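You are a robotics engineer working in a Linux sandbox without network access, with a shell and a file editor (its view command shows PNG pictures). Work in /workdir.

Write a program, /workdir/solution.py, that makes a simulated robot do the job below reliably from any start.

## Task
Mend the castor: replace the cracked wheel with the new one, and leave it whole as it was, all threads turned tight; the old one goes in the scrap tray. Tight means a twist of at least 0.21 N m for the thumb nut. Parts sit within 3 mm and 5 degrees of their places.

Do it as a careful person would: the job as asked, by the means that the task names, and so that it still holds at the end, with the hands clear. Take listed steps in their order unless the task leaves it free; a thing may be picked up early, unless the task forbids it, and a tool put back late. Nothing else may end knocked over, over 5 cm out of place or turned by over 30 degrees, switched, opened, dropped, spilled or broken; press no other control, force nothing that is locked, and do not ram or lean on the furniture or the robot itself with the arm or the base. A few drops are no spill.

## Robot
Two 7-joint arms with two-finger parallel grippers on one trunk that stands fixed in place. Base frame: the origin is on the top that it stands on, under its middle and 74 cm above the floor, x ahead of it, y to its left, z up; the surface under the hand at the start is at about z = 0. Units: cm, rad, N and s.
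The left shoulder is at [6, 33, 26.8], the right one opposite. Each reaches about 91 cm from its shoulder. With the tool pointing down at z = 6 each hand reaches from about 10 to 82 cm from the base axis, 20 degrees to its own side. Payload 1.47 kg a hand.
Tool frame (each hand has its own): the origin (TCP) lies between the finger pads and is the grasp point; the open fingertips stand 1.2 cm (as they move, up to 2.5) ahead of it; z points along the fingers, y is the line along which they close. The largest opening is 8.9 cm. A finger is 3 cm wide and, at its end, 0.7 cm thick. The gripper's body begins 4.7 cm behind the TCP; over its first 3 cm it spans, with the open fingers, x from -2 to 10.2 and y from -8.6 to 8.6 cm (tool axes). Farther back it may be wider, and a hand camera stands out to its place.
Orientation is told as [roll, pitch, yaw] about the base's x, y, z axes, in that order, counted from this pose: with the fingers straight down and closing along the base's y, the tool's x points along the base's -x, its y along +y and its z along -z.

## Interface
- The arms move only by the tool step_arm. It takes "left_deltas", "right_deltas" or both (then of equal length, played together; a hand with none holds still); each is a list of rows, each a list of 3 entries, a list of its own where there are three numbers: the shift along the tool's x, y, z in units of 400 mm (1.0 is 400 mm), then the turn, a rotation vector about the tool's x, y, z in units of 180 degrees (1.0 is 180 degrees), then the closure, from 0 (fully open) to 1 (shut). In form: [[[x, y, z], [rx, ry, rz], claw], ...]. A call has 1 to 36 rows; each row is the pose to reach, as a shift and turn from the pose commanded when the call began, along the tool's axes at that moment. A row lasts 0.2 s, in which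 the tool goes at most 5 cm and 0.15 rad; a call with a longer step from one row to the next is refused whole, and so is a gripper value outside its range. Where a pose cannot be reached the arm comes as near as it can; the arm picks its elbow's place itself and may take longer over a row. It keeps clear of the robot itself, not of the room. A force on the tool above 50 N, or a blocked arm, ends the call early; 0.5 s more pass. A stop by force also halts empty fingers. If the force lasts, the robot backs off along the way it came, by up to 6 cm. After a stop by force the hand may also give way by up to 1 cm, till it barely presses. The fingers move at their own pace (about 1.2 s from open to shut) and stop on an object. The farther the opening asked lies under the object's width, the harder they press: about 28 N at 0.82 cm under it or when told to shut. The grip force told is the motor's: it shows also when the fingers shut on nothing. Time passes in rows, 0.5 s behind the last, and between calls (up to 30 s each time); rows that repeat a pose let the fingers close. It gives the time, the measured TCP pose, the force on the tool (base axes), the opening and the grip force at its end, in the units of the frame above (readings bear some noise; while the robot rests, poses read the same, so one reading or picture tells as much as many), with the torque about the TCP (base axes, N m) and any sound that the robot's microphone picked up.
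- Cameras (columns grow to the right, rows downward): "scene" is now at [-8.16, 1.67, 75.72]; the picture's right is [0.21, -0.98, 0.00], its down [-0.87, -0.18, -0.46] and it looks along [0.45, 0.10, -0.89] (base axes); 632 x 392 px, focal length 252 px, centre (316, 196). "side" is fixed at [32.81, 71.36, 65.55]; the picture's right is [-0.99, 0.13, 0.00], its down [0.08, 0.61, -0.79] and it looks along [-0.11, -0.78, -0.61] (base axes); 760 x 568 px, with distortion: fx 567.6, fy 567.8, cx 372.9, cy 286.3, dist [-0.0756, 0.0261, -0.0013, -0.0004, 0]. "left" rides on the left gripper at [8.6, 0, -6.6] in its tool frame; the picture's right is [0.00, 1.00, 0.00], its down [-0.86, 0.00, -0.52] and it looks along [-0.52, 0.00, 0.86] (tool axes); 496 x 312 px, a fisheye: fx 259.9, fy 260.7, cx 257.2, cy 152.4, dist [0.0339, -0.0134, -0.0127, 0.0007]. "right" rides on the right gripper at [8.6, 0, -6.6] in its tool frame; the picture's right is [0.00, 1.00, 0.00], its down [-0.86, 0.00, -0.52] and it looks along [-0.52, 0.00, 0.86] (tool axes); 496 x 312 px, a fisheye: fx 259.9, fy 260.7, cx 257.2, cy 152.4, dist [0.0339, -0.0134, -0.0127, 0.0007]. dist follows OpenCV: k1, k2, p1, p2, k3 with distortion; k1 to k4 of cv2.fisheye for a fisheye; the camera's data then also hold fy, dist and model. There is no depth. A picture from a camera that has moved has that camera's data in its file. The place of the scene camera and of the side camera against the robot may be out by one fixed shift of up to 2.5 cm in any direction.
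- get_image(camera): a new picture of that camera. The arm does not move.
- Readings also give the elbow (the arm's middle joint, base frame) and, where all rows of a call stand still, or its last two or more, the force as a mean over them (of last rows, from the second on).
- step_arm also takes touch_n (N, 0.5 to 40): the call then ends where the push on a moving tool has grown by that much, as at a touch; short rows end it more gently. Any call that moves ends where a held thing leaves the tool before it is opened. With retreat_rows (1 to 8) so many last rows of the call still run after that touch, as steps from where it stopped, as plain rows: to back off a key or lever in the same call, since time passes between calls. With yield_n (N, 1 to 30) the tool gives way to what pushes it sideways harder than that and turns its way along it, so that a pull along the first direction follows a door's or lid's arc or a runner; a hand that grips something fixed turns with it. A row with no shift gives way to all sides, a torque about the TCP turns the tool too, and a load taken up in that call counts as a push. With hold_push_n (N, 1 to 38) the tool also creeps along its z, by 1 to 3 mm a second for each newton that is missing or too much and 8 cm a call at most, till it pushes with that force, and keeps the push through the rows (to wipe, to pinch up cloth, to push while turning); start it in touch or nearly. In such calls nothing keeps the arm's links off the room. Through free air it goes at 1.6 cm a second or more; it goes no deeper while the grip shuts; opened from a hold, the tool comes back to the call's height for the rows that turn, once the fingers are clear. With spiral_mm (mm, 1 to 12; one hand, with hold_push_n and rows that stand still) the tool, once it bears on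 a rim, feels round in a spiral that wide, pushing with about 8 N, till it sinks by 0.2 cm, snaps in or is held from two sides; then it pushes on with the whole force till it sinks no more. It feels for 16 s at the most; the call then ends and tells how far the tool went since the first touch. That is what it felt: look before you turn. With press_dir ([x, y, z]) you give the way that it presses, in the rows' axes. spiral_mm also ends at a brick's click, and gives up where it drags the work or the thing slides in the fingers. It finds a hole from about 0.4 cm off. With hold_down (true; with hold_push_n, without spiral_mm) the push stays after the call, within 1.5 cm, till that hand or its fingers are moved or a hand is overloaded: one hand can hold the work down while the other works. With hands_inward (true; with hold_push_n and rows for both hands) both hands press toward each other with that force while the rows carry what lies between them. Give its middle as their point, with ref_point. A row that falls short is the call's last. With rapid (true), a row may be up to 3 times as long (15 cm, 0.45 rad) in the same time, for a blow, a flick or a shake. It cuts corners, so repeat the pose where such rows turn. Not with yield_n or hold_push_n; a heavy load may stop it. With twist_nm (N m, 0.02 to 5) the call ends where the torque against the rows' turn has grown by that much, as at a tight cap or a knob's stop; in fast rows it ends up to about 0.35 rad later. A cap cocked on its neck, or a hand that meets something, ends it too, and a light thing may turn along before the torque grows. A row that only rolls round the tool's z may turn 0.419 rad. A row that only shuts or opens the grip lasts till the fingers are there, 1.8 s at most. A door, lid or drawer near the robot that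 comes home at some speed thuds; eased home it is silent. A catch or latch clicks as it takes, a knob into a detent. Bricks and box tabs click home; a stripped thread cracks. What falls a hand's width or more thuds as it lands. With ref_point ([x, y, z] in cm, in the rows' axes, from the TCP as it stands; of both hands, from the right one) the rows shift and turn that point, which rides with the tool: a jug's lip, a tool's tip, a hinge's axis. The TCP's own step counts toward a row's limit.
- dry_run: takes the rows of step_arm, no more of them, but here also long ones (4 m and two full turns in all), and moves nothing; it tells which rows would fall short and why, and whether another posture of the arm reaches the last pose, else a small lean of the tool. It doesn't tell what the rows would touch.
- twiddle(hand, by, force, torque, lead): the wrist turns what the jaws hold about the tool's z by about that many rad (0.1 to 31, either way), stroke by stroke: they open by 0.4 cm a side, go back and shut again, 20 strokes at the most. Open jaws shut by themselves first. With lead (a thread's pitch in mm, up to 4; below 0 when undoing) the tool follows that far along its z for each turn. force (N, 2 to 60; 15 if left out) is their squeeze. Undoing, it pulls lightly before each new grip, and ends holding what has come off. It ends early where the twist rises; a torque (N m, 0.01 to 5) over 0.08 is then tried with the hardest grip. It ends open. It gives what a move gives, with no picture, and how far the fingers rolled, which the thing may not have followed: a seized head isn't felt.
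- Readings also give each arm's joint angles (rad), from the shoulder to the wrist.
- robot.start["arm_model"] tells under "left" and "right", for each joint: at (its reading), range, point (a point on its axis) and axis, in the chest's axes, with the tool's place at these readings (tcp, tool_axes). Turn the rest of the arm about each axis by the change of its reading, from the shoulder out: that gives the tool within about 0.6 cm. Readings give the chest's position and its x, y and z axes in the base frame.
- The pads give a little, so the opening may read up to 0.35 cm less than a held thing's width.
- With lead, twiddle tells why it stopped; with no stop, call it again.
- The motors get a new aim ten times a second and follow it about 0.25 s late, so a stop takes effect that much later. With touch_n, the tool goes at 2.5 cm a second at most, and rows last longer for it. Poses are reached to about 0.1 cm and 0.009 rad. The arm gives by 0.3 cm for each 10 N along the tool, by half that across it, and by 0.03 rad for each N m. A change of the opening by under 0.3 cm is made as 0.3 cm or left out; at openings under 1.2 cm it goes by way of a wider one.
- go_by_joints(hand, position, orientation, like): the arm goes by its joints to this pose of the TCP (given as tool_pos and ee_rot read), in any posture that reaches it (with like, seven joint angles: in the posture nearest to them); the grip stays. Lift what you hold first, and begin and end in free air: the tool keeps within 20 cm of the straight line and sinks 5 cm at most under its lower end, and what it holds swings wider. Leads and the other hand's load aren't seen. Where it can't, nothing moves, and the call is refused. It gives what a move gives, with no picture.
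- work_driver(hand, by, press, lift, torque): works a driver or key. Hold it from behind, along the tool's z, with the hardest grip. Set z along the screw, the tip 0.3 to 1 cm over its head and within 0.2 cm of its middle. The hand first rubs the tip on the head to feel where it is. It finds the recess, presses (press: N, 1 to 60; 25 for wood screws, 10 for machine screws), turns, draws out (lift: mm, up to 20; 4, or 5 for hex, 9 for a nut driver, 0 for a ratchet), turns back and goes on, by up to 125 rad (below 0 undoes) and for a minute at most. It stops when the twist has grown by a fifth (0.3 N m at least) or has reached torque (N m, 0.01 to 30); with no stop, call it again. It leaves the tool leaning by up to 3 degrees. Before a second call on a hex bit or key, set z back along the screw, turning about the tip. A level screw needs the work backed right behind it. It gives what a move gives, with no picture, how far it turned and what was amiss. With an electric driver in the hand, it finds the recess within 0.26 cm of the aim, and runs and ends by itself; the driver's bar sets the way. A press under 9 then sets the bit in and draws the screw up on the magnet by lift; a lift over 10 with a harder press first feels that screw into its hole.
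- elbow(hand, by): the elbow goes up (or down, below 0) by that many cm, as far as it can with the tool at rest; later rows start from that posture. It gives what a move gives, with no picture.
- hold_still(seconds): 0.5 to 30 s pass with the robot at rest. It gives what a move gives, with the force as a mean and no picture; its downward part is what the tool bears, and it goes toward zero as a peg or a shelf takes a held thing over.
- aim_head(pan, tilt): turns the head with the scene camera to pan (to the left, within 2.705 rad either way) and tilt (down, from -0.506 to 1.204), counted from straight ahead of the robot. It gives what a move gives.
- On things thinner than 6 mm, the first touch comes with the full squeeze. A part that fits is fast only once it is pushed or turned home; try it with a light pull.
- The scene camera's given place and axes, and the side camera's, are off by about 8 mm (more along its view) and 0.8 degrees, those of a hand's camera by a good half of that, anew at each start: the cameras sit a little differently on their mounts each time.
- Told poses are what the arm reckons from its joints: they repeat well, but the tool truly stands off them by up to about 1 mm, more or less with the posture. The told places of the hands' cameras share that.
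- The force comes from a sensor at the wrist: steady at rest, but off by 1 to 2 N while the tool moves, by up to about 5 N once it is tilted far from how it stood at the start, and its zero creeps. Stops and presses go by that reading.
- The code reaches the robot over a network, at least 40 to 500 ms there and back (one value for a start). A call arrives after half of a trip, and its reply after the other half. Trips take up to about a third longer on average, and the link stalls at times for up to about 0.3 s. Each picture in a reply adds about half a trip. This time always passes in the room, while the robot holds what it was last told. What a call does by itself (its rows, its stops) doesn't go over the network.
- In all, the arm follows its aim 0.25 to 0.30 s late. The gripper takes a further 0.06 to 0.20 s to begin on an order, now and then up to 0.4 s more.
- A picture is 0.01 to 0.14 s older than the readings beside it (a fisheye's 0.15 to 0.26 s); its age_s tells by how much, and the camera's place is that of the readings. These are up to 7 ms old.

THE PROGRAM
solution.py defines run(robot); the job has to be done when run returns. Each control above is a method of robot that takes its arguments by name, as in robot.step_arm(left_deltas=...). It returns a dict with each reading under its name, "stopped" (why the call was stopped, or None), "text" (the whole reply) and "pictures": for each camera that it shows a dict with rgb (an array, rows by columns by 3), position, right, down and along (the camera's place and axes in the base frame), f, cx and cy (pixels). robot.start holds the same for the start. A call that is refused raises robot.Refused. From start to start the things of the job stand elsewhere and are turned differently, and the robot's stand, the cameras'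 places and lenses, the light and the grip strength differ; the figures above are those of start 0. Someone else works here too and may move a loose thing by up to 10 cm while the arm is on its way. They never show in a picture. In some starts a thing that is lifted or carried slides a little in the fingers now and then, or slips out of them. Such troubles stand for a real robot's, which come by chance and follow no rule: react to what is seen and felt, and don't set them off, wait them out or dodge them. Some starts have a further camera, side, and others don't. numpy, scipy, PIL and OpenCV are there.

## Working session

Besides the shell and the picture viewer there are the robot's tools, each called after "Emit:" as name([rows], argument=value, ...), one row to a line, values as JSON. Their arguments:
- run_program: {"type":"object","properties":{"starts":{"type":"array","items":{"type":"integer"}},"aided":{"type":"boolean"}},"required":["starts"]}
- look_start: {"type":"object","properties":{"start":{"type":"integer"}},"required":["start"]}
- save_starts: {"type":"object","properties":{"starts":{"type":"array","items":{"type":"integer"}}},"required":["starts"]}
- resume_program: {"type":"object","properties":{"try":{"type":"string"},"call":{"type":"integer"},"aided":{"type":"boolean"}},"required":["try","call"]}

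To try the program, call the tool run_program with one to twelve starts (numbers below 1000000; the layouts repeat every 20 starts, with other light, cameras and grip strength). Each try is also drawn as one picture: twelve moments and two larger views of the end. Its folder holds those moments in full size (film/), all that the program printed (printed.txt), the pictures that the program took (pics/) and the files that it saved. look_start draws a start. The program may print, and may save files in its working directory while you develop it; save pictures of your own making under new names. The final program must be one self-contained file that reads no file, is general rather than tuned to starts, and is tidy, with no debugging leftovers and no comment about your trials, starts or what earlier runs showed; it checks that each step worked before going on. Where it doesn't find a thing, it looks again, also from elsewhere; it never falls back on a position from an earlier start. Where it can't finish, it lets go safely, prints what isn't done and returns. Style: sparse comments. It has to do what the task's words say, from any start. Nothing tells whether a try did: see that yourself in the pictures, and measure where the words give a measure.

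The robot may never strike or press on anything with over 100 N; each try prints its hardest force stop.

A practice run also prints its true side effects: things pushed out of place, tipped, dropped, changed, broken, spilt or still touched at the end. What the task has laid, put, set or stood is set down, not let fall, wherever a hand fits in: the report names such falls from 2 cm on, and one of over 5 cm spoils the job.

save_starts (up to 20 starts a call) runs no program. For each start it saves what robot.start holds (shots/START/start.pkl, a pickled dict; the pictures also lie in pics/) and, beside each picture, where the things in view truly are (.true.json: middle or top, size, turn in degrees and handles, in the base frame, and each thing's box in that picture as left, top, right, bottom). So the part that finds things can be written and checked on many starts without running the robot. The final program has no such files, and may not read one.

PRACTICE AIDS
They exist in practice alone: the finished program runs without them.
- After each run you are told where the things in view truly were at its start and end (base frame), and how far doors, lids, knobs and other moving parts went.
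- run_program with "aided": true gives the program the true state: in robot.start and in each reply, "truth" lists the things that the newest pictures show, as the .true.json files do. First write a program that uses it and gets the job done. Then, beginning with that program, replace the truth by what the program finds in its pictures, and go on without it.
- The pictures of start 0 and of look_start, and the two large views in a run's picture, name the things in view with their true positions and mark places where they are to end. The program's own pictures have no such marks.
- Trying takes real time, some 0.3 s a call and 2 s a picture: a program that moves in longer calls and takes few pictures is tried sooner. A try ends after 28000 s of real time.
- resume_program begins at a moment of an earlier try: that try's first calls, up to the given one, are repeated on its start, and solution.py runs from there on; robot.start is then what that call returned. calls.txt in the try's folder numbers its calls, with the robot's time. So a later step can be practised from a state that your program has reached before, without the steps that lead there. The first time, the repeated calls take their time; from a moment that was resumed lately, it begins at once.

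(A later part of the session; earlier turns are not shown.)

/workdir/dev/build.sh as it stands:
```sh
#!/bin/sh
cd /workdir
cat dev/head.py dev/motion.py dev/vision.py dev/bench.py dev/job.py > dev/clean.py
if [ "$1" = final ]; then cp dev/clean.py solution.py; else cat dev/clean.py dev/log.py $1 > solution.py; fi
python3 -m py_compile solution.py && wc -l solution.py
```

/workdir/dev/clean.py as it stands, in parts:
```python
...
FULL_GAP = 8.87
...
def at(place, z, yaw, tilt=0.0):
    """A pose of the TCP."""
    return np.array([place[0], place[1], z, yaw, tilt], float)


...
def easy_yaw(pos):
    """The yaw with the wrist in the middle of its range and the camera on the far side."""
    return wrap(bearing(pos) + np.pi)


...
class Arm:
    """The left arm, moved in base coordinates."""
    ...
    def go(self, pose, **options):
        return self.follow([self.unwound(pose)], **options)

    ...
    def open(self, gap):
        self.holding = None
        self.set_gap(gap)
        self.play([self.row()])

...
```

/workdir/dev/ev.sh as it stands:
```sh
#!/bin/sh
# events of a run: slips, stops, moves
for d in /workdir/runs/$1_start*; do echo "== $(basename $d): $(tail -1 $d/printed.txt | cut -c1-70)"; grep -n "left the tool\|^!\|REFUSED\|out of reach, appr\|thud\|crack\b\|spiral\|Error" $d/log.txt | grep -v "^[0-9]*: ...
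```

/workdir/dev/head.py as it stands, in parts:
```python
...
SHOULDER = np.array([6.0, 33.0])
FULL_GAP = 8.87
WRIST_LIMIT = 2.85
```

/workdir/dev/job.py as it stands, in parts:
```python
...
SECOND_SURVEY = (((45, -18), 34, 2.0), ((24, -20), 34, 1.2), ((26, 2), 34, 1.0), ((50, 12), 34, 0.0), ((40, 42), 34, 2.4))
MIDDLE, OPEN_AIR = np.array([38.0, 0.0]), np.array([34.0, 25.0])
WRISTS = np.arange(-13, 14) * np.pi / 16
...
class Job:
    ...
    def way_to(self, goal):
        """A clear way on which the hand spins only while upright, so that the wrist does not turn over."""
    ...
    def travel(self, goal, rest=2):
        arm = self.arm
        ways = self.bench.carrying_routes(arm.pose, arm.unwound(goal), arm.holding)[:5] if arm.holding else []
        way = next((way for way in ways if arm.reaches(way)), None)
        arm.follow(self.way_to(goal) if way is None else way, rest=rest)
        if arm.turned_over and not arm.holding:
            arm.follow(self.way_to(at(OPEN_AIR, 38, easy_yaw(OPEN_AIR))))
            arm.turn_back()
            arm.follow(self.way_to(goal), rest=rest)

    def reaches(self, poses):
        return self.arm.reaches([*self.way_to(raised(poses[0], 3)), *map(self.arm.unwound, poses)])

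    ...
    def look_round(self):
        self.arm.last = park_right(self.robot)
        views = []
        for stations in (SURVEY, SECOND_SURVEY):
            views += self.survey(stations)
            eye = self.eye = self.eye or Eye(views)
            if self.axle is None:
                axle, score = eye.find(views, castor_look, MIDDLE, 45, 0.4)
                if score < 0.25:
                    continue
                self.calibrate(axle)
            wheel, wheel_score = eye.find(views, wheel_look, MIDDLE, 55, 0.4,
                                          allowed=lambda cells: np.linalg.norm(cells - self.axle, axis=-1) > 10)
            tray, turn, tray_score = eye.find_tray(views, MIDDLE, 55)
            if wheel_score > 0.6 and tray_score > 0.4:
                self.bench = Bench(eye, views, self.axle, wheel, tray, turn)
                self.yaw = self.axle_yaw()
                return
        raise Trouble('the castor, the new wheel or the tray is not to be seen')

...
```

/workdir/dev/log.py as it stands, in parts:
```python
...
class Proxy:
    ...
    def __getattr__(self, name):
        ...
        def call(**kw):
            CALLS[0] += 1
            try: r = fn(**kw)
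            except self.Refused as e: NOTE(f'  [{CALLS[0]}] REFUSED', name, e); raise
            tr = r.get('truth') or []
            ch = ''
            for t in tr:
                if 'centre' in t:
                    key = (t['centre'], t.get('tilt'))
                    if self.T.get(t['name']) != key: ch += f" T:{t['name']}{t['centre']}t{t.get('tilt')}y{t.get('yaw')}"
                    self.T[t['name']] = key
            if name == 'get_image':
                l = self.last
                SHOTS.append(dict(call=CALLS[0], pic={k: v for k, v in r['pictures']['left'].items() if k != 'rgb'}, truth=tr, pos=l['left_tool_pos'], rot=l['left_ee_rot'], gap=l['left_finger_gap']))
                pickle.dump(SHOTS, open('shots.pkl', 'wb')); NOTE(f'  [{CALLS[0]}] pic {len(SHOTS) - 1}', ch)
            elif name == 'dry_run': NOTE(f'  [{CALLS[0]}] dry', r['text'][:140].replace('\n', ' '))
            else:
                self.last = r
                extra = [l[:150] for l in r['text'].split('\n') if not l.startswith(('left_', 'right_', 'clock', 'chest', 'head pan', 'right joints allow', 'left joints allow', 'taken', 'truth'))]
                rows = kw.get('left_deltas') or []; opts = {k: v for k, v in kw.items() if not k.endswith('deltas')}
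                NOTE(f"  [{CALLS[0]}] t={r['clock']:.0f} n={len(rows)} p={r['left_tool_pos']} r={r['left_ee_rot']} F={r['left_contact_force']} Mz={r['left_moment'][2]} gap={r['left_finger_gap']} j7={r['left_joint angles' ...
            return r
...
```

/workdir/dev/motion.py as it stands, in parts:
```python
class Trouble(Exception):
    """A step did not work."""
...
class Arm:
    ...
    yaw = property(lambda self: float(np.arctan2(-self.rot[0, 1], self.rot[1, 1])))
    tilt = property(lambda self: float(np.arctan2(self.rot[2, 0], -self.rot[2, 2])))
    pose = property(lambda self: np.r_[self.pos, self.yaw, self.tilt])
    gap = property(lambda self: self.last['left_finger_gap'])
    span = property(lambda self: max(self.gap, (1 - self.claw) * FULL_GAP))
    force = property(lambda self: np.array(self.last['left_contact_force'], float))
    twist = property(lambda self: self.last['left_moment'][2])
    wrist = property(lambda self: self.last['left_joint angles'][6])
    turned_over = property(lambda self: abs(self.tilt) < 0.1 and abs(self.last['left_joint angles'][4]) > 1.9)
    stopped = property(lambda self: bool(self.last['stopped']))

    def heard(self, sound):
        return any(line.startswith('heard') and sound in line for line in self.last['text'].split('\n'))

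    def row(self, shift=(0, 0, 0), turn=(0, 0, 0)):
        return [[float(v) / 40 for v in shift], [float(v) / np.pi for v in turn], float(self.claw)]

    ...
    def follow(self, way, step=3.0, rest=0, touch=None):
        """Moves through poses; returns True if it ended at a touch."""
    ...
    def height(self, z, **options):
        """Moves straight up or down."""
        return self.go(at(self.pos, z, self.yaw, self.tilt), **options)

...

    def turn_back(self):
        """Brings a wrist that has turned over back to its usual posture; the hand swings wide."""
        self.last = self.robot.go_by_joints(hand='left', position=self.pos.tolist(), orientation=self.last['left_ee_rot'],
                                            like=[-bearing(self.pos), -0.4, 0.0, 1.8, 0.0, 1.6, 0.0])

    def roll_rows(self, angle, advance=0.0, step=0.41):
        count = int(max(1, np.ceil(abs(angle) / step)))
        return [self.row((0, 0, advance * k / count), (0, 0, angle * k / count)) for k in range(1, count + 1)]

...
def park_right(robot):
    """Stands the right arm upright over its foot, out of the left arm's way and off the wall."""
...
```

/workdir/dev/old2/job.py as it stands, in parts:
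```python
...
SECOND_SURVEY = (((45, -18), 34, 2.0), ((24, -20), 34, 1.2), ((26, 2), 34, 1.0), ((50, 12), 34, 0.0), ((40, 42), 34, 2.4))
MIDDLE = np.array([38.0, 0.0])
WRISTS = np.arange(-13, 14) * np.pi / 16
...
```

```bash
cd /workdir && tail -22 runs/024_start7/log.txt | cut -c1-280; grep -h "go_by_joints\|turn_back" runs/024*/calls.txt | wc -l; for d in runs/024*; do grep -o "j3=[^ ]* ez=[^ ]*" $d/log.txt | sed 's/.*ez=//' | sort -n | head -1; done
```

```text
  [313] pic 39 
  [314] dry every row is in reach
  [315] t=519 n=14 p=[51.98, 47.03, 4.05] r=[0.0, 0.002, -2.056] F=[-0.2, 0.1, 0.5] Mz=0.0 gap=8.89 j7=0.223 j3=-1.054 ez=48.3  
  [316] pic 40 
  [317] dry every row is in reach
  [318] t=523 n=14 p=[52.04, 46.96, 4.03] r=[0.0, 0.003, -0.49] F=[-0.3, 0.0, 0.2] Mz=-0.01 gap=8.89 j7=1.66 j3=-1.248 ez=43.92  
  [319] pic 41 
== views_round -> (view,view,view,view)
## sweep (view,view,view,view) nut [52. 47.] 5 0.10 (-0.30,0.00,0.30)
== sweep -> ([52.38 46.97],-0.30,0.82)
= inspect -> ([52.32 46.85],[-0. -0. -1.])
# turn_part nut [52.32 46.85] [-0. -0. -1.]
  [320] dry every row is in reach
## tilting_place nut [52.32 46.85] -0.60
  [321] dry every row is in reach
== tilting_place -> [43. 47.]
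  [322] t=529 n=18 p=[52.23, 46.88, 5.89] r=[-0.003, 0.002, -2.85] F=[-0.6, 0.2, -0.2] Mz=0.01 gap=5.0 j7=-0.454 j3=-0.988 ez=50.5  
  [323] t=532 n=7 p=[51.64, 46.62, 6.07] r=[0.002, 0.782, -2.847] F=[-0.9, -0.3, 0.2] Mz=0.01 gap=5.0 j7=-2.396 j3=-0.983 ez=52.69  
  [324] t=536 n=16 p=[51.67, 46.59, 3.06] r=[0.004, 0.78, -2.847] F=[-0.6, -0.2, 0.7] Mz=0.01 gap=5.0 j7=-2.356 j3=-0.925 ez=50.79 {'touch_n': 3} 
  [325] t=538 n=1 p=[51.67, 46.59, 3.05] r=[0.004, 0.78, -2.845] F=[-0.7, 0.2, 1.1] Mz=-0.01 gap=2.81 j7=-2.356 j3=-0.925 ez=50.79   T:thumb nut[52.4, 46.8, 0.8]t180y176.0
  [326] t=540 n=8 p=[52.3, 46.89, 4.97] r=[-0.005, -0.005, -2.856] F=[-0.4, 0.1, 0.8] Mz=0.0 gap=0.0 j7=-0.325 j3=-0.735 ez=51.6  stopped in row 8 (left hand): the held thing left the tool; the commanded pose is now the measured one
! turn_part Astray('the nut left the fingers')
4
22.39
47.2
46.92
36.98
```

```bash
cd /workdir && python3 - <<'E'
import re
last=99
for l in open('runs/024_start14/log.txt'):
    m=re.search(r'\[(\d+)\] t=\S+ n=(\d+) p=(\[.*?\]) r=(\[.*?\]).* j7=(\S+) j3=(\S+) ez=(\S+)',l)
    if m and abs(float(m[7])-last)>5: last=float(m[7]); print(m[1],[round(v) for v in eval(m[3])],round(eval(m[4])[1],1),'j7',m[5][:4],'j3',m[6][:5],'ez',m[7][:2],end=' | ')
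E
```

```text
1 [37, 27, 40] 0.0 j7 -2.3 j3 -0.70 ez 49 | 6 [30, 8, 40] 0.3 j7 -2.1 j3 -0.86 ez 55 | 8 [28, -18, 40] 0.3 j7 -2.1 j3 -0.85 ez 47 | 10 [36, -4, 40] 0.3 j7 0.59 j3 -0.68 ez 56 | 21 [33, 5, 17] -0.0 j7 -1.7 j3 -1.22 ez 49 | 26 [33, 5, 17] 0.0 j7 0.06 j3 -0.90 ez 55 | 46 [25, -10, 4] 0.0 j7 -0.6 j3 -1.76 ez 40 | 67 [25, -9, 3] 0.8 j7 1.48 j3 -1.86 ez 35 | 78 [49, 44, 4] 0.0 j7 -3.0 j3 -1.55 ez 29 | 90 [51, 45, 6] -0.0 j7 0.84 j3 -1.58 ez 34 | 98 [51, 44, 3] 0.8 j7 1.29 j3 -1.85 ez 28 | 100 [51, 44, 7] 0.0 j7 0.82 j3 -1.57 ez 35 | 102 [52, 44, 5] 0.0 j7 -2.0 j3 -1.55 ez 30 | 149 [51, 44, 7] -0.0 j7 0.81 j3 -1.59 ez 36 | 151 [52, 44, 5] 0.0 j7 -2.0 j3 -1.57 ez 30 | 165 [53, 44, 6] 0.8 j7 1.08 j3 -1.75 ez 23 | 171 [50, 44, 5] -0.6 j7 0.73 j3 -1.60 ez 28 | 220 [51, 44, 5] 0.8 j7 1.09 j3 -1.81 ez 22 | 223 [51, 44, 7] 0.0 j7 0.85 j3 -1.47 ez 29 | 230 [52, 44, 4] -0.0 j7 -0.2 j3 -1.45 ez 23 | 237 [33, 5, 18] 0.0 j7 -1.7 j3 -1.19 ez 34 | 241 [33, 5, 13] -0.0 j7 2.53 j3 -1.35 ez 50 | 246 [33, 5, 13] -0.0 j7 -2.5 j3 -1.27 ez 30 | 252 [33, 5, 13] -0.0 j7 2.52 j3 -1.36 ez 50 | 257 [33, 5, 13] -0.0 j7 -2.5 j3 -1.27 ez 30 | 260 [33, 5, 13] 0.0 j7 2.53 j3 -1.35 ez 50 | 265 [33, 5, 13] -0.0 j7 -2.5 j3 -1.26 ez 30 | 271 [33, 5, 13] 0.0 j7 2.53 j3 -1.35 ez 49 | 277 [33, 5, 13] 0.0 j7 -2.5 j3 -1.26 ez 30 | 280 [33, 5, 13] -0.0 j7 2.53 j3 -1.34 ez 49 | 285 [33, 5, 13] -0.0 j7 -2.5 j3 -1.26 ez 30 | 287 [33, 5, 14] -0.0 j7 2.53 j3 -1.34 ez 49 | 292 [33, 5, 14] -0.0 j7 -2.5 j3 -1.25 ez 29 | 298 [33, 5, 14] 0.0 j7 2.53 j3 -1.34 ez 49 | 303 [33, 5, 14] 0.0 j7 -2.5 j3 -1.25 ez 29 | 309 [33, 5, 14] 0.0 j7 2.54 j3 -1.34 ez 49 | 341 [25, -11, 5] -0.6 j7 -0.1 j3 -0.43 ez 43 | 344 [25, -11, 7] 0.0 j7 -0.1 j3 -0.47 ez 53 | 360 [25, -9, 3] 0.0 j7 2.82 j3 -1.07 ez 48 | 369 [25, -10, 7] 0.0 j7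 -0.1 j3 -0.52 ez 53 | 386 [25, -10, 3] -0.4 j7 -0.3 j3 -0.51 ez 47 | 388 [25, -10, 5] 0.0 j7 -0.3 j3 -0.52 ez 53 | 392 [25, -9, 3] 0.8 j7 -0.5 j3 0.785 ez 46 | 394 [25, -9, 7] 0.0 j7 -0.0 j3 -0.35 ez 54 | 411 [25, -10, 3] 0.8 j7 -0.4 j3 0.646 ez 48 | 417 [25, -11, 3] -0.6 j7 -0.2 j3 -0.53 ez 42 | 419 [25, -11, 7] 0.0 j7 -0.2 j3 -0.65 ez 53 | 435 [25, -9, 3] 0.0 j7 2.22 j3 -1.09 ez 47 | 443 [25, -10, 7] -0.0 j7 -0.2 j3 -0.66 ez 53 | 460 [25, -10, 3] -0.4 j7 -0.0 j3 -0.64 ez 47 | 464 [25, -10, 5] 0.0 j7 -0.2 j3 -0.69 ez 52 | 
```

```bash
cd /workdir && cat > dev/ex16.py <<'E'


def run(robot):
    arm = Arm(robot); arm.claw = 1 - arm.gap / FULL_GAP
    def show(tag): print(tag, arm.pose.round(2), np.round(arm.last['left_elbow']), np.round(arm.last['left_joint angles'], 2), round(arm.last['clock'], 1))
    show('now'); p = arm.pos[:2]
    for by in (30, 30):
        arm.last = robot.elbow(hand='left', by=by); show('up')
    for w in (0.8, 2.4, -0.8, -2.4, 0):
        arm.go(at(p, 5, easy_yaw(p) + w)); show(f'w {w}')
    arm.last = robot.elbow(hand='left', by=30); show('up')
    for t in (0.78, 0):
        arm.go(at(p, 7, easy_yaw(p), t)); show(f'tilt {t}')
E
dev/build.sh dev/ex16.py
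```

```text
1273 solution.py
```

Emit:
resume_program(try="024_start14", call=104)

```text
start 14: the program ran to its end; ended at 205 s after 13 calls; force stops 0; side effects: none; picture: runs/025_start14/film.png
truly, at the start (base frame, cm): new wheel middle [13.1, -17.5, 1.8], turned 173.0 degrees; thread guard middle [32.9, 5.1, 9.6], turned -90.0 degrees; thumb nut middle [32.9, 5.1, 10.9], turned -90.0 degrees; axle cap middle [32.9, 5.1, 12.8], turned -90.0 degrees; cracked wheel middle [32.9, 5.1, 7.2], turned -90.0 degrees; castor scrap top [32.9, 35.1, 0.4], turned -90.0 degrees; leaflet middle [53.8, -0.2, 13.3], turned -91.0 degrees; scrap tray middle [32.9, 35.1, 2.0], turned -90.0 degrees
truly, at the end (base frame, cm): new wheel middle [13.1, -17.5, 1.8], turned 173.0 degrees; thread guard middle [32.9, 5.1, 9.6], turned -90.0 degrees; thumb nut middle [32.9, 5.1, 10.9], turned -90.0 degrees; axle cap middle [51.8, 43.8, 1.0], turned -151.0 degrees; cracked wheel middle [32.9, 5.1, 7.2], turned -90.0 degrees; castor scrap top [32.9, 35.1, 0.4], turned -90.0 degrees; scrap tray middle [32.9, 35.1, 2.0], turned -90.0 degrees; leaflet middle [53.8, -0.2, 13.3], turned -91.0 degrees
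now [51.98 43.91  4.02 -0.54  0.  ] [13. 62. 28.] [ 1.64 -1.54 -1.54  2.12 -1.53  1.59 -3.06] 166.0
up [51.98 43.92  4.02 -0.54  0.  ] [13. 62. 28.] [ 1.64 -1.54 -1.54  2.12 -1.53  1.59 -3.06] 166.9
up [51.98 43.92  4.02 -0.54  0.  ] [13. 62. 28.] [ 1.64 -1.54 -1.54  2.12 -1.53  1.59 -3.06] 167.8
w 0.8 [51.95 43.87  5.   -2.11  0.  ] [13. 61. 32.] [ 1.64 -1.4  -1.58  2.12 -1.43  1.47  1.64] 176.1
w 2.4 [52.01 43.93  4.98 -0.51 -0.  ] [13. 62. 28.] [ 1.65 -1.54 -1.51  2.11 -1.51  1.61 -3.04] 184.3
w -0.8 [51.9  43.84  4.99  2.57  0.  ] [13. 62. 30.] [ 1.64 -1.46 -1.55  2.12 -1.47  1.54  0.04] 190.2
w -2.4 [52.06 43.92  5.    0.98  0.  ] [13. 62. 29.] [ 1.64 -1.51 -1.52  2.11 -1.5   1.57 -1.55] 193.2
w 0 [51.96 43.94  4.95 -2.91 -0.01] [13. 62. 31.] [ 1.65 -1.44 -1.56  2.11 -1.45  1.52  0.85] 197.5
up [51.93 43.92  5.01 -2.91 -0.  ] [19. 38. 53.] [ 2.73 -0.3  -2.96  2.23 -0.1   0.62  0.07] 199.8
tilt 0.78 [52.04 43.83  6.96 -2.91  0.78] [ 6. 57. 44.] [ 1.36 -0.89 -1.79  2.54 -2.39  0.62  1.66] 202.9
tilt 0 [51.93 43.97  6.99 -2.91  0.  ] [14. 54. 46.] [ 1.69 -0.81 -1.82  2.15 -0.98  1.01  0.66] 204.7
```

```bash
cd /workdir && python3 - <<'E'
p='dev/job.py'; s=open(p).read()
def rep(a,b,n=1):
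    global s
    assert s.count(a)>=1,a
    s=s.replace(a,b)
def between(a,b,new):
    global s
    i=s.index(a); j=s.index(b,i); s=s[:i]+new+s[j:]
between("        if arm.turned_over","    def reaches",'''        if arm.askew and not arm.holding:
            arm.follow(self.way_to(HOME))
            arm.straighten()
            arm.follow(self.way_to(goal), rest=rest)

''')
rep("MIDDLE, OPEN_AIR = np.array([38.0, 0.0]), np.array([34.0, 25.0])","MIDDLE = np.array([38.0, 0.0])")
rep("        self.arm.last = park_right(self.robot)\n","        self.arm.last = park_right(self.robot)\n        self.arm.height(max(self.arm.pos[2], HOME[2]))\n        self.arm.go(HOME)\n        self.arm.straighten()\n")
open(p,'w').write(s)
p='dev/motion.py'; s=open(p).read()
rep("    turned_over = property(lambda self: abs(self.tilt) < 0.1 and abs(self.last['left_joint angles'][4]) > 1.9)","    askew = property(lambda self: abs(self.tilt) < 0.1 and abs(self.last['left_joint angles'][4]) > 1.1)")
between("    def turn_back","    def roll_rows",'''    def straighten(self):
        """At home, brings the elbow and the wrist back into the upright plane through the shoulder."""
        self.last = self.robot.go_by_joints(hand='left', position=self.pos.tolist(), orientation=self.last['left_ee_rot'],
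                                            like=HOME_JOINTS)
        if self.stopped:
            raise Trouble(self.last['stopped'])

''')
open(p,'w').write(s)
p='dev/head.py'; s=open(p).read()
rep("FULL_GAP = 8.87","HOME, HOME_JOINTS = np.array([34.0, 25.0, 38.0, 2.863, 0.0]), [0.28, -0.6, 0.0, 2.12, 0.0, 1.6, 0.0]\nFULL_GAP = 8.87")
open(p,'w').write(s)
E
sed -i "s/ j3={r\['left_joint angles'\]\[2\]} ez/ j3={r['left_joint angles'][2]} j5={r['left_joint angles'][4]} ez/" dev/log.py; dev/build.sh
```

```text
1266 solution.py
```

Emit:
run_program(starts=[0,4,6,9,13,16,18,3], aided=true)

```text
start 0: the program ran to its end; ended at 645 s after 307 calls; force stops 0; side effects: none; picture: runs/026_start0/film.png
truly, at the start (base frame, cm): new wheel middle [30.7, -20.9, 1.8], turned 149.0 degrees; thread guard middle [32.9, -4.9, 9.6], turned -90.0 degrees; thumb nut middle [32.9, -4.9, 10.9], turned -90.0 degrees; axle cap middle [32.9, -4.9, 12.8], turned -90.0 degrees; cracked wheel middle [32.9, -4.9, 7.2], turned -90.0 degrees; castor scrap top [32.9, 25.1, 0.4], turned -90.0 degrees; leaflet middle [55.0, -25.1, 13.3], turned -80.0 degrees; scrap tray middle [32.9, 25.1, 2.0], turned -90.0 degrees
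truly, at the end (base frame, cm): new wheel middle [32.9, -4.9, 7.2], turned 101.0 degrees; thread guard middle [32.9, -4.9, 9.6], turned -128.0 degrees; thumb nut middle [32.9, -4.9, 10.9], turned -87.0 degrees; axle cap middle [32.9, -4.9, 12.8], turned -123.0 degrees; cracked wheel middle [33.3, 24.8, 2.2], turned -86.0 degrees; castor scrap top [32.9, 25.1, 0.4], turned -90.0 degrees; leaflet middle [55.0, -25.1, 13.3], turned -80.0 degrees; scrap tray middle [32.9, 25.1, 2.0], turned -90.0 degrees
The castor is mended.

start 4: the program ran to its end; ended at 610 s after 336 calls; force stops 0; side effects: none; picture: runs/026_start4/film.png
truly, at the start (base frame, cm): new wheel middle [32.2, -22.6, 1.8], turned -144.0 degrees; thread guard middle [32.9, 10.1, 9.6], turned -90.0 degrees; thumb nut middle [32.9, 10.1, 10.9], turned -90.0 degrees; axle cap middle [32.9, 10.1, 12.8], turned -90.0 degrees; cracked wheel middle [32.9, 10.1, 7.2], turned -90.0 degrees; castor scrap top [32.9, 40.1, 0.4], turned -90.0 degrees; leaflet middle [59.3, -2.4, 13.3], turned -82.0 degrees; scrap tray middle [32.9, 40.1, 2.0], turned -90.0 degrees
truly, at the end (base frame, cm): new wheel middle [33.0, 10.1, 7.2], turned 172.0 degrees; thread guard middle [33.0, 10.1, 9.6], turned -124.0 degrees; thumb nut middle [32.9, 10.1, 10.9], turned -115.0 degrees; axle cap middle [32.9, 10.1, 12.8], turned -133.0 degrees; cracked wheel middle [32.9, 40.0, 2.2], turned -80.0 degrees; castor scrap top [32.9, 40.1, 0.4], turned -90.0 degrees; leaflet middle [59.3, -2.4, 13.3], turned -82.0 degrees; scrap tray middle [32.9, 40.1, 2.0], turned -90.0 degrees
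The castor is mended.

start 6: the program ran to its end; ended at 557 s after 301 calls; force stops 0; side effects: none; picture: runs/026_start6/film.png
truly, at the start (base frame, cm): new wheel middle [36.8, -16.4, 1.8], turned -138.0 degrees; thread guard middle [32.9, 5.1, 9.6], turned -90.0 degrees; thumb nut middle [32.9, 5.1, 10.9], turned -90.0 degrees; axle cap middle [32.9, 5.1, 12.8], turned -90.0 degrees; cracked wheel middle [32.9, 5.1, 7.2], turned -90.0 degrees; castor scrap top [32.9, 35.1, 0.4], turned -90.0 degrees; leaflet middle [63.3, -12.1, 13.3], turned -90.0 degrees; scrap tray middle [32.9, 35.1, 2.0], turned -90.0 degrees
truly, at the end (base frame, cm): new wheel middle [32.9, 5.2, 7.2], turned -130.0 degrees; thread guard middle [32.9, 5.1, 9.6], turned -125.0 degrees; thumb nut middle [32.9, 5.1, 10.9], turned -56.0 degrees; axle cap middle [32.9, 5.1, 12.8], turned -69.0 degrees; cracked wheel middle [32.9, 34.8, 2.2], turned -90.0 degrees; castor scrap top [32.9, 35.1, 0.4], turned -90.0 degrees; leaflet middle [63.3, -12.1, 13.3], turned -90.0 degrees; scrap tray middle [32.9, 35.1, 2.0], turned -90.0 degrees
The castor is mended.

start 9: the program ran to its end; ended at 1100 s after 575 calls; force stops 0; side effects: none; picture: runs/026_start9/film.png
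truly, at the start (base frame, cm): new wheel middle [29.8, -26.0, 1.8], turned 66.0 degrees; thread guard middle [32.9, -4.9, 9.6], turned -90.0 degrees; thumb nut middle [32.9, -4.9, 10.9], turned -90.0 degrees; axle cap middle [32.9, -4.9, 12.8], turned -90.0 degrees; cracked wheel middle [32.9, -4.9, 7.2], turned -90.0 degrees; castor scrap top [32.9, 25.1, 0.4], turned -90.0 degrees; scrap tray middle [32.9, 25.1, 2.0], turned -90.0 degrees; leaflet middle [59.3, -23.3, 13.3], turned -101.0 degrees
truly, at the end (base frame, cm): new wheel middle [32.9, -5.0, 7.2], turned 74.0 degrees; thread guard middle [32.9, -5.0, 9.6], turned -124.0 degrees; thumb nut middle [32.9, -4.9, 10.9], turned 69.0 degrees; axle cap middle [32.9, -4.9, 12.8], turned -77.0 degrees; cracked wheel middle [33.1, 25.2, 2.2], turned -85.0 degrees; castor scrap top [32.9, 25.1, 0.4], turned -90.0 degrees; leaflet middle [59.3, -23.3, 13.3], turned -101.0 degrees; scrap tray middle [32.9, 25.1, 2.0], turned -90.0 degrees
The castor is mended.

start 13: the program ran to its end; ended at 560 s after 312 calls; force stops 0; side effects: none; picture: runs/026_start13/film.png
truly, at the start (base frame, cm): new wheel middle [37.4, -20.1, 1.8], turned -107.0 degrees; thread guard middle [32.9, -4.9, 9.6], turned -90.0 degrees; thumb nut middle [32.9, -4.9, 10.9], turned -90.0 degrees; axle cap middle [32.9, -4.9, 12.8], turned -90.0 degrees; cracked wheel middle [32.9, -4.9, 7.2], turned -90.0 degrees; castor scrap top [32.9, 25.1, 0.4], turned -90.0 degrees; scrap tray middle [32.9, 25.1, 2.0], turned -90.0 degrees; leaflet middle [60.9, -20.4, 13.3], turned -88.0 degrees
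truly, at the end (base frame, cm): new wheel middle [32.9, -4.9, 7.2], turned -103.0 degrees; thread guard middle [32.9, -4.9, 9.6], turned -125.0 degrees; thumb nut middle [32.9, -4.9, 10.9], turned -20.0 degrees; axle cap middle [32.9, -4.9, 12.8], turned -68.0 degrees; cracked wheel middle [32.8, 25.1, 2.2], turned -85.0 degrees; castor scrap top [32.9, 25.1, 0.4], turned -90.0 degrees; leaflet middle [60.9, -20.4, 13.3], turned -88.0 degrees; scrap tray middle [32.9, 25.1, 2.0], turned -90.0 degrees
The castor is mended.

start 16: the program ran to its end; ended at 582 s after 320 calls; force stops 0; side effects: none; picture: runs/026_start16/film.png
truly, at the start (base frame, cm): new wheel middle [28.8, -25.8, 1.8], turned -156.0 degrees; thread guard middle [27.9, 0.1, 9.6], turned -90.0 degrees; thumb nut middle [27.9, 0.1, 10.9], turned -90.0 degrees; axle cap middle [27.9, 0.1, 12.8], turned -90.0 degrees; cracked wheel middle [27.9, 0.1, 7.2], turned -90.0 degrees; castor scrap top [27.9, 30.1, 0.4], turned -90.0 degrees; leaflet middle [54.2, -11.7, 13.3], turned -90.0 degrees; scrap tray middle [27.9, 30.1, 2.0], turned -90.0 degrees
truly, at the end (base frame, cm): new wheel middle [27.9, 0.2, 7.2], turned -116.0 degrees; thread guard middle [27.9, 0.1, 9.6], turned -134.0 degrees; thumb nut middle [27.9, 0.1, 10.9], turned -31.0 degrees; axle cap middle [27.9, 0.1, 12.8], turned -44.0 degrees; cracked wheel middle [28.5, 30.0, 2.2], turned -86.0 degrees; castor scrap top [27.9, 30.1, 0.4], turned -90.0 degrees; leaflet middle [54.2, -11.7, 13.3], turned -90.0 degrees; scrap tray middle [27.9, 30.1, 2.0], turned -90.0 degrees
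The castor is mended.

start 18: the program ran to its end; ended at 668 s after 327 calls; force stops 0; side effects: none; picture: runs/026_start18/film.png
truly, at the start (base frame, cm): new wheel middle [32.2, -25.8, 1.8], turned -115.0 degrees; thread guard middle [27.9, -9.9, 9.6], turned -90.0 degrees; thumb nut middle [27.9, -9.9, 10.9], turned -90.0 degrees; axle cap middle [27.9, -9.9, 12.8], turned -90.0 degrees; cracked wheel middle [27.9, -9.9, 7.2], turned -90.0 degrees; castor scrap top [27.9, 20.1, 0.4], turned -90.0 degrees; leaflet middle [52.5, -16.5, 13.3], turned -92.0 degrees; scrap tray middle [27.9, 20.1, 2.0], turned -90.0 degrees
truly, at the end (base frame, cm): new wheel middle [27.9, -9.8, 7.2], turned -133.0 degrees; thread guard middle [27.9, -10.0, 9.6], turned -151.0 degrees; thumb nut middle [27.9, -9.9, 10.9], turned -117.0 degrees; axle cap middle [27.9, -9.9, 12.8], turned -180.0 degrees; cracked wheel middle [28.8, 19.5, 2.2], turned -87.0 degrees; castor scrap top [27.9, 20.1, 0.4], turned -90.0 degrees; leaflet middle [52.5, -16.5, 13.3], turned -92.0 degrees; scrap tray middle [27.9, 20.1, 2.0], turned -90.0 degrees
The castor is mended.

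start 3: the program ran to its end; ended at 716 s after 381 calls; force stops 0; side effects: none; picture: runs/026_start3/film.png
truly, at the start (base frame, cm): new wheel middle [31.2, -38.5, 1.8], turned -40.0 degrees; thread guard middle [32.9, -4.9, 9.6], turned -90.0 degrees; thumb nut middle [32.9, -4.9, 10.9], turned -90.0 degrees; axle cap middle [32.9, -4.9, 12.8], turned -90.0 degrees; cracked wheel middle [32.9, -4.9, 7.2], turned -90.0 degrees; castor scrap top [32.9, 25.1, 0.4], turned -90.0 degrees; leaflet middle [55.2, -29.2, 13.3], turned -90.0 degrees; scrap tray middle [32.9, 25.1, 2.0], turned -90.0 degrees
truly, at the end (base frame, cm): new wheel middle [32.8, -4.9, 7.2], turned -158.0 degrees; thread guard middle [32.9, -4.9, 9.6], turned 168.0 degrees; thumb nut middle [32.9, -4.9, 10.9], turned -41.0 degrees; axle cap middle [32.9, -4.9, 12.8], turned -145.0 degrees; cracked wheel middle [33.2, 24.8, 2.2], turned -85.0 degrees; castor scrap top [32.9, 25.1, 0.4], turned -90.0 degrees; leaflet middle [55.2, -29.2, 13.3], turned -90.0 degrees; scrap tray middle [32.9, 25.1, 2.0], turned -90.0 degrees
The castor is mended.
```

```bash
cd /workdir && dev/ev.sh 026 200; for d in runs/026*; do echo -n "$(grep -c go_by_joints $d/calls.txt)/"; grep -o " ez=[^ ]*" $d/log.txt | sed 's/.*ez=//' | sort -n | head -1; done | tr '\n' ' '
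```

```text
== 026_start0: The castor is mended.
260:  [165] t=348 n=4 p=[32.8, -4.91, 10.29] F=[16.0, -8.1, 0.4] gap=3.13 j7=-1.494 j3=0.476 j5=-0.14 ez=54.79 {'hold_push_n': 8, 'spiral_mm': 5} the left tool went since the first touch: [-0.12, 0.04
292:  [182] t=389 n=4 p=[32.89, -4.88, 11.52] F=[0.2, 0.5, 0.2] gap=4.84 j7=-1.388 j3=0.857 j5=-0.223 ez=54.89 {'hold_push_n': 8, 'spiral_mm': 5} the left tool went since the first touch: [-0.01, 0.09
328:  [203] t=444 n=4 p=[32.89, -4.85, 13.5] F=[3.4, -1.1, 12.3] gap=2.75 j7=-1.319 j3=1.213 j5=-0.337 ez=54.6 {'hold_push_n': 8, 'spiral_mm': 5} the left tool went since the first touch: [-0.05, 0.05
== 026_start13: The castor is mended.
300:  [190] t=341 n=4 p=[32.99, -4.8, 11.54] F=[-0.5, 0.0, 0.5] gap=4.96 j7=-0.513 j3=0.492 j5=-0.105 ez=55.12 {'hold_push_n': 8, 'spiral_mm': 5} the left tool went since the first touch: [-0.06, 0.1,
== 026_start16: The castor is mended.
273:  [178] t=332 n=4 p=[27.98, 0.22, 10.22] F=[-6.1, -7.8, 9.5] gap=3.29 j7=-0.024 j3=0.185 j5=0.023 ez=56.29 {'hold_push_n': 8, 'spiral_mm': 5} the left tool went since the first touch: [0.0, 0.06, 
== 026_start18: The castor is mended.
277:  [182] t=373 n=4 p=[27.95, -9.81, 10.18] F=[-2.6, -0.5, 12.4] gap=3.36 j7=-1.367 j3=0.195 j5=-0.047 ez=54.4 {'hold_push_n': 8, 'spiral_mm': 5} the left tool went since the first touch: [0.03, 0.1
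348:  [223] t=459 n=4 p=[27.79, -9.98, 13.54] F=[0.4, 0.4, 0.4] gap=2.76 j7=-1.246 j3=0.649 j5=-0.155 ez=54.81 {'hold_push_n': 8, 'spiral_mm': 5} the left tool went since the first touch: [-0.01, 0.01
455:  [303] t=634 n=4 p=[27.77, -9.92, 14.77] F=[1.0, 0.1, 0.8] gap=1.8 j7=-1.236 j3=0.773 j5=-0.169 ez=54.98 {'hold_push_n': 8, 'spiral_mm': 5} the left tool went since the first touch: [-0.12, 0.08,
== 026_start3: The castor is mended.
356:  [226] t=427 n=4 p=[32.87, -4.88, 10.16] F=[3.1, 4.3, 12.0] gap=3.4 j7=-1.791 j3=-0.007 j5=-0.014 ez=54.89 {'hold_push_n': 8, 'spiral_mm': 5} the left tool went since the first touch: [-0.1, 0.07
432:  [272] t=521 n=4 p=[32.93, -4.87, 13.42] F=[3.9, -0.4, 7.0] gap=2.76 j7=-1.726 j3=0.237 j5=-0.038 ez=55.39 {'hold_push_n': 8, 'spiral_mm': 5} the left tool went since the first touch: [-0.01, 0.0
== 026_start4: The castor is mended.
278:  [183] t=338 n=4 p=[33.01, 10.07, 10.24] F=[-0.1, 0.2, 0.8] gap=3.4 j7=-1.855 j3=0.361 j5=0.101 ez=56.48 {'hold_push_n': 8, 'spiral_mm': 5} the left tool went since the first touch: [0.02, 0.14, 
== 026_start6: The castor is mended.
== 026_start9: The castor is mended.
258:  [163] t=336 n=4 p=[32.91, -4.92, 10.23] F=[0.1, 0.5, 0.7] gap=3.24 j7=-0.538 j3=0.417 j5=-0.082 ez=54.8 {'hold_push_n': 8, 'spiral_mm': 5} the left tool went since the first touch: [0.0, 0.1, -3
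324:  [199] t=405 n=10 p=[32.87, -4.86, 17.24] F=[0.3, 1.5, 0.7] gap=0.0 j7=-0.503 j3=1.114 j5=-0.113 ez=55.69  stopped in row 10 (left hand): the held thing left the tool T:thumb nut[15.1, -10.3, 2.8
504:  [323] t=635 n=4 p=[25.14, -21.93, 4.88] F=[-0.6, 0.0, 1.0] gap=0.0 j7=-0.454 j3=-0.223 j5=0.183 ez=47.91  stopped in row 4 (left hand): the held thing left the tool T:thumb nut[24.8, -16.3, 0.8]
2/46.8 2/45.68 2/41.19 2/42.8 2/37.9 2/44.49 2/41.3 3/39.59 
```

View /workdir/runs/026_start9/film.png

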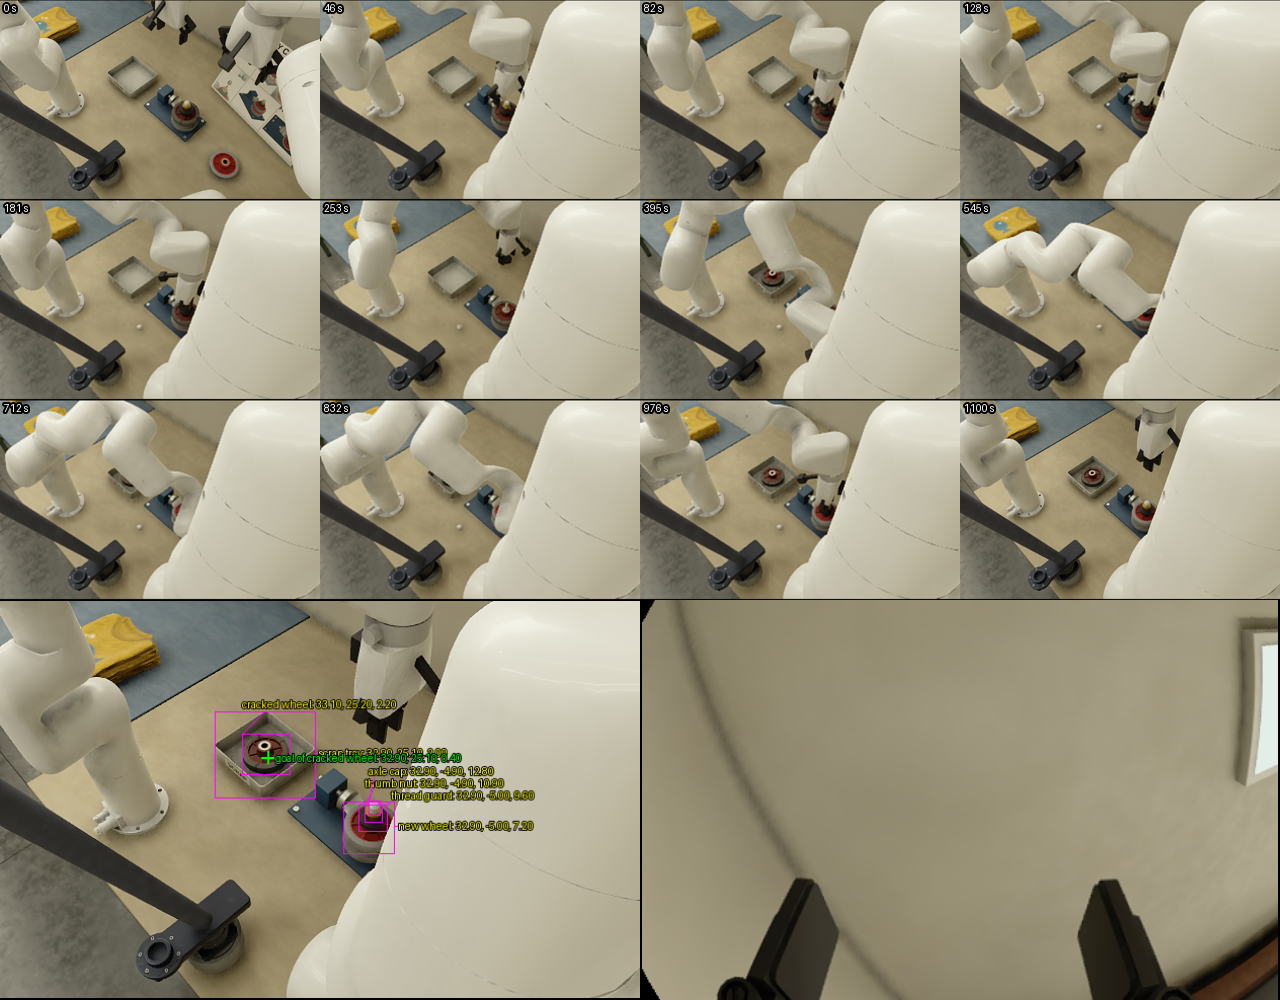

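```bash
cd /workdir && sed -n '324,760p' runs/026_start9/log.txt | grep -v "views_round\|dry every\|^#* sweep\|pic [0-9]* $" | grep "^[#=!]\|T:thumb\|left the tool" | grep -v "^## grips\|^== grips\|#### \|==== " | sed -e 's/ r=\[[^]]*\]//' -e 's/ Mz=[^ ]*//' -e 's/ j7=.* ez=[^ ]*//' -e 's/; the commanded pose[^T]*/ /' | cut -c1-170 | head -70; sed -n '494,504p' runs/026_start9/log.txt | cut -c1-230
```

```text
  [199] t=405 n=10 p=[32.87, -4.86, 17.24] F=[0.3, 1.5, 0.7] gap=0.0  stopped in row 10 (left hand): the held thing left the tool T:thumb nut[15.1, -10.3, 2.8]t88y-131.0
!!!! slide_on Astray('the nut left the fingers')
  [200] t=407 n=1 p=[32.86, -4.83, 17.24] F=[0.0, 0.8, 0.8] gap=4.99   T:thumb nut[18.2, -12.0, 0.8]t180y-66.0
  [247] t=492 n=1 p=[18.28, -11.97, 2.81] F=[-0.2, 0.3, 1.3] gap=2.89   T:thumb nut[18.3, -12.0, 0.8]t180y-67.0
  [248] t=494 n=7 p=[18.33, -12.0, 5.29] F=[-0.1, 0.6, -0.1] gap=2.89 {'touch_n': 10}  T:thumb nut[18.3, -12.1, 3.3]t179y-67.0
  [251] t=496 n=5 p=[25.05, -22.03, 4.24] F=[-0.8, 0.7, 0.4] gap=2.89   T:thumb nut[25.1, -22.1, 2.3]t180y-63.0
  [252] t=500 n=16 p=[24.98, -22.05, 2.83] F=[0.0, 0.7, 1.2] gap=2.89 {'touch_n': 2.5} stopped in row 13 (left hand): the force on the tool changed by as much as was aske
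  [253] t=501 n=1 p=[24.97, -22.06, 2.82] F=[0.1, 0.3, 0.7] gap=4.99   T:thumb nut[25.0, -22.1, 0.8]t180y-64.0
  [273] t=538 n=8 p=[25.09, -22.12, 5.06] F=[-0.5, 0.0, -0.3] gap=2.96   T:thumb nut[24.8, -21.2, 2.9]t135y-61.0
  [275] t=539 n=4 p=[18.92, -15.96, 4.99] F=[-0.7, 0.2, 0.5] gap=2.96   T:thumb nut[18.7, -15.0, 2.9]t135y-65.0
  [276] t=541 n=5 p=[19.18, -16.59, 4.66] F=[-1.1, 1.9, -0.1] gap=2.96   T:thumb nut[18.7, -14.7, 3.5]t101y-41.0
  [277] t=545 n=24 p=[19.22, -16.63, 2.9] F=[-1.4, 2.1, 0.5] gap=2.96 {'touch_n': 2.5} stopped in row 14 (left hand): the force on the tool changed by as much as was aske
  [278] t=546 n=1 p=[19.21, -16.62, 2.9] F=[-1.3, 1.9, 0.3] gap=4.95   T:thumb nut[18.6, -15.1, 1.4]t90y13.0
  [297] t=586 n=1 p=[18.68, -15.04, 2.75] F=[-0.3, 0.2, 0.9] gap=2.96   T:thumb nut[18.6, -15.0, 1.4]t90y13.0
  [298] t=587 n=2 p=[18.65, -15.02, 4.88] F=[-0.1, 0.8, 0.0] gap=2.96   T:thumb nut[18.6, -15.0, 3.6]t90y13.0
  [300] t=593 n=22 p=[24.96, -22.01, 5.12] F=[-0.5, 0.6, -0.3] gap=2.96   T:thumb nut[25.1, -22.0, 3.8]t90y-179.0
  [301] t=594 n=1 p=[25.05, -22.11, 4.69] F=[-0.2, 0.3, 0.3] gap=2.96   T:thumb nut[25.2, -22.1, 3.3]t90y-180.0
  [302] t=598 n=24 p=[25.01, -22.05, 2.75] F=[-0.6, 0.3, 0.9] gap=2.96 {'touch_n': 2.5} stopped in row 15 (left hand): the force on the tool changed by as much as was ask
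  [323] t=635 n=4 p=[25.14, -21.93, 4.88] F=[-0.6, 0.0, 1.0] gap=0.0  stopped in row 4 (left hand): the held thing left the tool T:thumb nut[24.8, -16.3, 0.8]t180y116.0
!!!!!!! turn_part Astray('the nut left the fingers')
!!!!!! stand_up Astray('the nut left the fingers')
!!!!! retrieve Astray('the nut left the fingers')
!!!! take Astray('the nut left the fingers')
  [367] t=705 n=7 p=[24.85, -16.16, 5.25] F=[-0.4, 0.5, 0.2] gap=2.96 {'touch_n': 10}  T:thumb nut[24.9, -16.3, 3.3]t180y116.0
  [370] t=707 n=3 p=[25.0, -22.05, 4.24] F=[0.0, 0.4, -0.1] gap=2.96   T:thumb nut[25.0, -22.2, 2.3]t180y114.0
  [371] t=711 n=16 p=[25.04, -22.06, 2.75] F=[-0.1, 0.5, 1.0] gap=2.96 {'touch_n': 2.5} stopped in row 13 (left hand): the force on the tool changed by as much as was ask
  [392] t=748 n=8 p=[25.07, -22.19, 4.95] F=[-1.0, 0.5, 0.6] gap=2.96   T:thumb nut[24.7, -21.2, 2.8]t135y117.0
  [394] t=750 n=4 p=[18.97, -15.99, 4.95] F=[-0.4, 0.3, 0.3] gap=2.96   T:thumb nut[18.7, -15.0, 2.8]t136y113.0
  [395] t=752 n=5 p=[19.17, -16.62, 4.68] F=[-1.4, 2.3, -0.2] gap=2.96   T:thumb nut[18.7, -14.6, 3.5]t101y131.0
  [396] t=756 n=24 p=[19.19, -16.61, 2.91] F=[-0.8, 2.3, 1.0] gap=2.96 {'touch_n': 2.5} stopped in row 14 (left hand): the force on the tool changed by as much as was ask
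  [397] t=758 n=1 p=[19.19, -16.61, 2.9] F=[-1.0, 2.2, 0.8] gap=4.99   T:thumb nut[18.5, -14.9, 1.4]t90y-166.0
  [415] t=790 n=1 p=[18.6, -14.96, 2.64] F=[-0.3, 0.1, 0.9] gap=2.96   T:thumb nut[18.6, -15.0, 1.4]t90y-166.0
  [416] t=791 n=2 p=[18.5, -14.87, 4.99] F=[-0.2, 0.6, 0.0] gap=2.96   T:thumb nut[18.5, -14.9, 3.7]t90y-166.0
  [418] t=797 n=22 p=[24.09, -21.02, 4.3] F=[-0.4, 0.7, 0.6] gap=2.96   T:thumb nut[24.2, -20.9, 3.0]t90y30.0
  [419] t=798 n=4 p=[24.98, -21.94, 4.94] F=[-0.2, 0.8, -0.1] gap=2.96   T:thumb nut[25.1, -21.9, 3.7]t90y2.0
  [420] t=800 n=1 p=[24.98, -22.06, 4.66] F=[-0.3, 0.6, 0.1] gap=2.96   T:thumb nut[25.1, -22.0, 3.4]t90y1.0
  [421] t=804 n=24 p=[25.02, -22.06, 2.62] F=[0.3, 0.1, 1.0] gap=2.96 {'touch_n': 2.5} stopped in row 17 (left hand): the force on the tool changed by as much as was aske
  [442] t=841 n=4 p=[25.14, -21.99, 5.09] F=[-0.3, 0.4, 0.4] gap=2.77   T:thumb nut[25.2, -22.3, 3.5]t69y41.0
  [444] t=843 n=4 p=[27.89, -22.01, 5.03] F=[-0.4, 0.7, 0.1] gap=2.77   T:thumb nut[28.1, -22.3, 3.4]t69y63.0
  [445] t=845 n=6 p=[27.79, -21.28, 4.53] F=[2.0, -1.9, 0.7] gap=2.77   T:thumb nut[28.3, -22.5, 3.7]t25y88.0
  [446] t=849 n=23 p=[27.8, -21.32, 2.85] F=[1.9, -1.5, 2.3] gap=2.77 {'touch_n': 2.5} stopped in row 14 (left hand): the force on the tool changed by as much as was aske
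  [447] t=851 n=1 p=[27.8, -21.32, 2.85] F=[2.0, -1.6, 2.1] gap=4.99   T:thumb nut[27.8, -21.6, 0.8]t0y61.0
  [465] t=883 n=1 p=[27.77, -21.68, 2.81] F=[-0.2, 0.3, 0.7] gap=2.81   T:thumb nut[27.8, -21.7, 0.8]t0y54.0
  [472] t=895 n=10 p=[32.93, -4.98, 17.21] F=[-0.8, 0.4, -0.3] gap=2.81   T:thumb nut[32.9, -5.0, 15.2]t0y68.0
  [473] t=896 n=1 p=[32.92, -4.9, 16.98] F=[-0.2, 0.5, 0.3] gap=2.81   T:thumb nut[32.9, -4.9, 15.0]t0y68.0
  [474] t=902 n=27 p=[32.89, -4.91, 13.61] F=[-0.5, 0.4, 0.9] gap=2.77 {'touch_n': 3} stopped in row 24 (left hand): the force on the tool changed by as much as was asked
## regrip_nut 2.85 13.65
  [483] t=919 n=23 p=[32.81, -4.86, 13.63] F=[-2.1, -0.3, 1.6] gap=3.0 {'twist_nm': 0.14}  T:thumb nut[32.9, -4.9, 11.5]t0y107.0
## held_fast
== held_fast -> True
## regrip_nut 2.85 13.54
  [496] t=942 n=23 p=[32.95, -4.95, 13.46] F=[0.1, 0.5, 1.0] gap=2.92 {'twist_nm': 0.14}  T:thumb nut[32.9, -4.9, 11.4]t0y140.0
## regrip_nut 2.85 13.43
======= inspect -> ([ 25.14 -21.99],[-0. -1.  0.])
####### turn_part nut [ 25.14 -21.99] [-0. -1.  0.]
  [317] dry every row is in reach
######## tilting_place nut [ 25.14 -21.99] 0.78
  [318] dry every row is in reach
======== tilting_place -> [ 28. -22.]
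  [319] t=626 n=20 p=[25.19, -22.04, 6.16] r=[-0.003, -0.003, 1.564] F=[-0.2, 0.6, 0.7] Mz=0.0 gap=5.03 j7=-0.447 j3=-0.227 j5=0.166 ez=48.3  
  [320] t=628 n=4 p=[25.18, -22.27, 5.96] r=[0.005, -0.363, 1.574] F=[-0.7, 1.3, 0.9] Mz=-0.05 gap=5.03 j7=-0.351 j3=-0.237 j5=0.075 ez=41.09  
  [321] t=632 n=15 p=[25.07, -22.33, 3.05] r=[-0.002, -0.356, 1.578] F=[-0.7, 1.5, 0.8] Mz=-0.05 gap=5.03 j7=-0.34 j3=-0.229 j5=0.075 ez=40.18 {'touch_n': 3} 
  [322] t=633 n=1 p=[25.09, -22.33, 3.08] r=[-0.002, -0.356, 1.571] F=[-0.7, 1.5, 0.8] Mz=-0.06 gap=2.77 j7=-0.346 j3=-0.227 j5=0.072 ez=40.18  
  [323] t=635 n=4 p=[25.14, -21.93, 4.88] r=[0.005, 0.0, 1.571] F=[-0.6, 0.0, 1.0] Mz=-0.02 gap=0.0 j7=-0.454 j3=-0.223 j5=0.183 ez=47.91  stopped in row 4 (left hand): the held thing left the tool; the commanded pose is now the m
```

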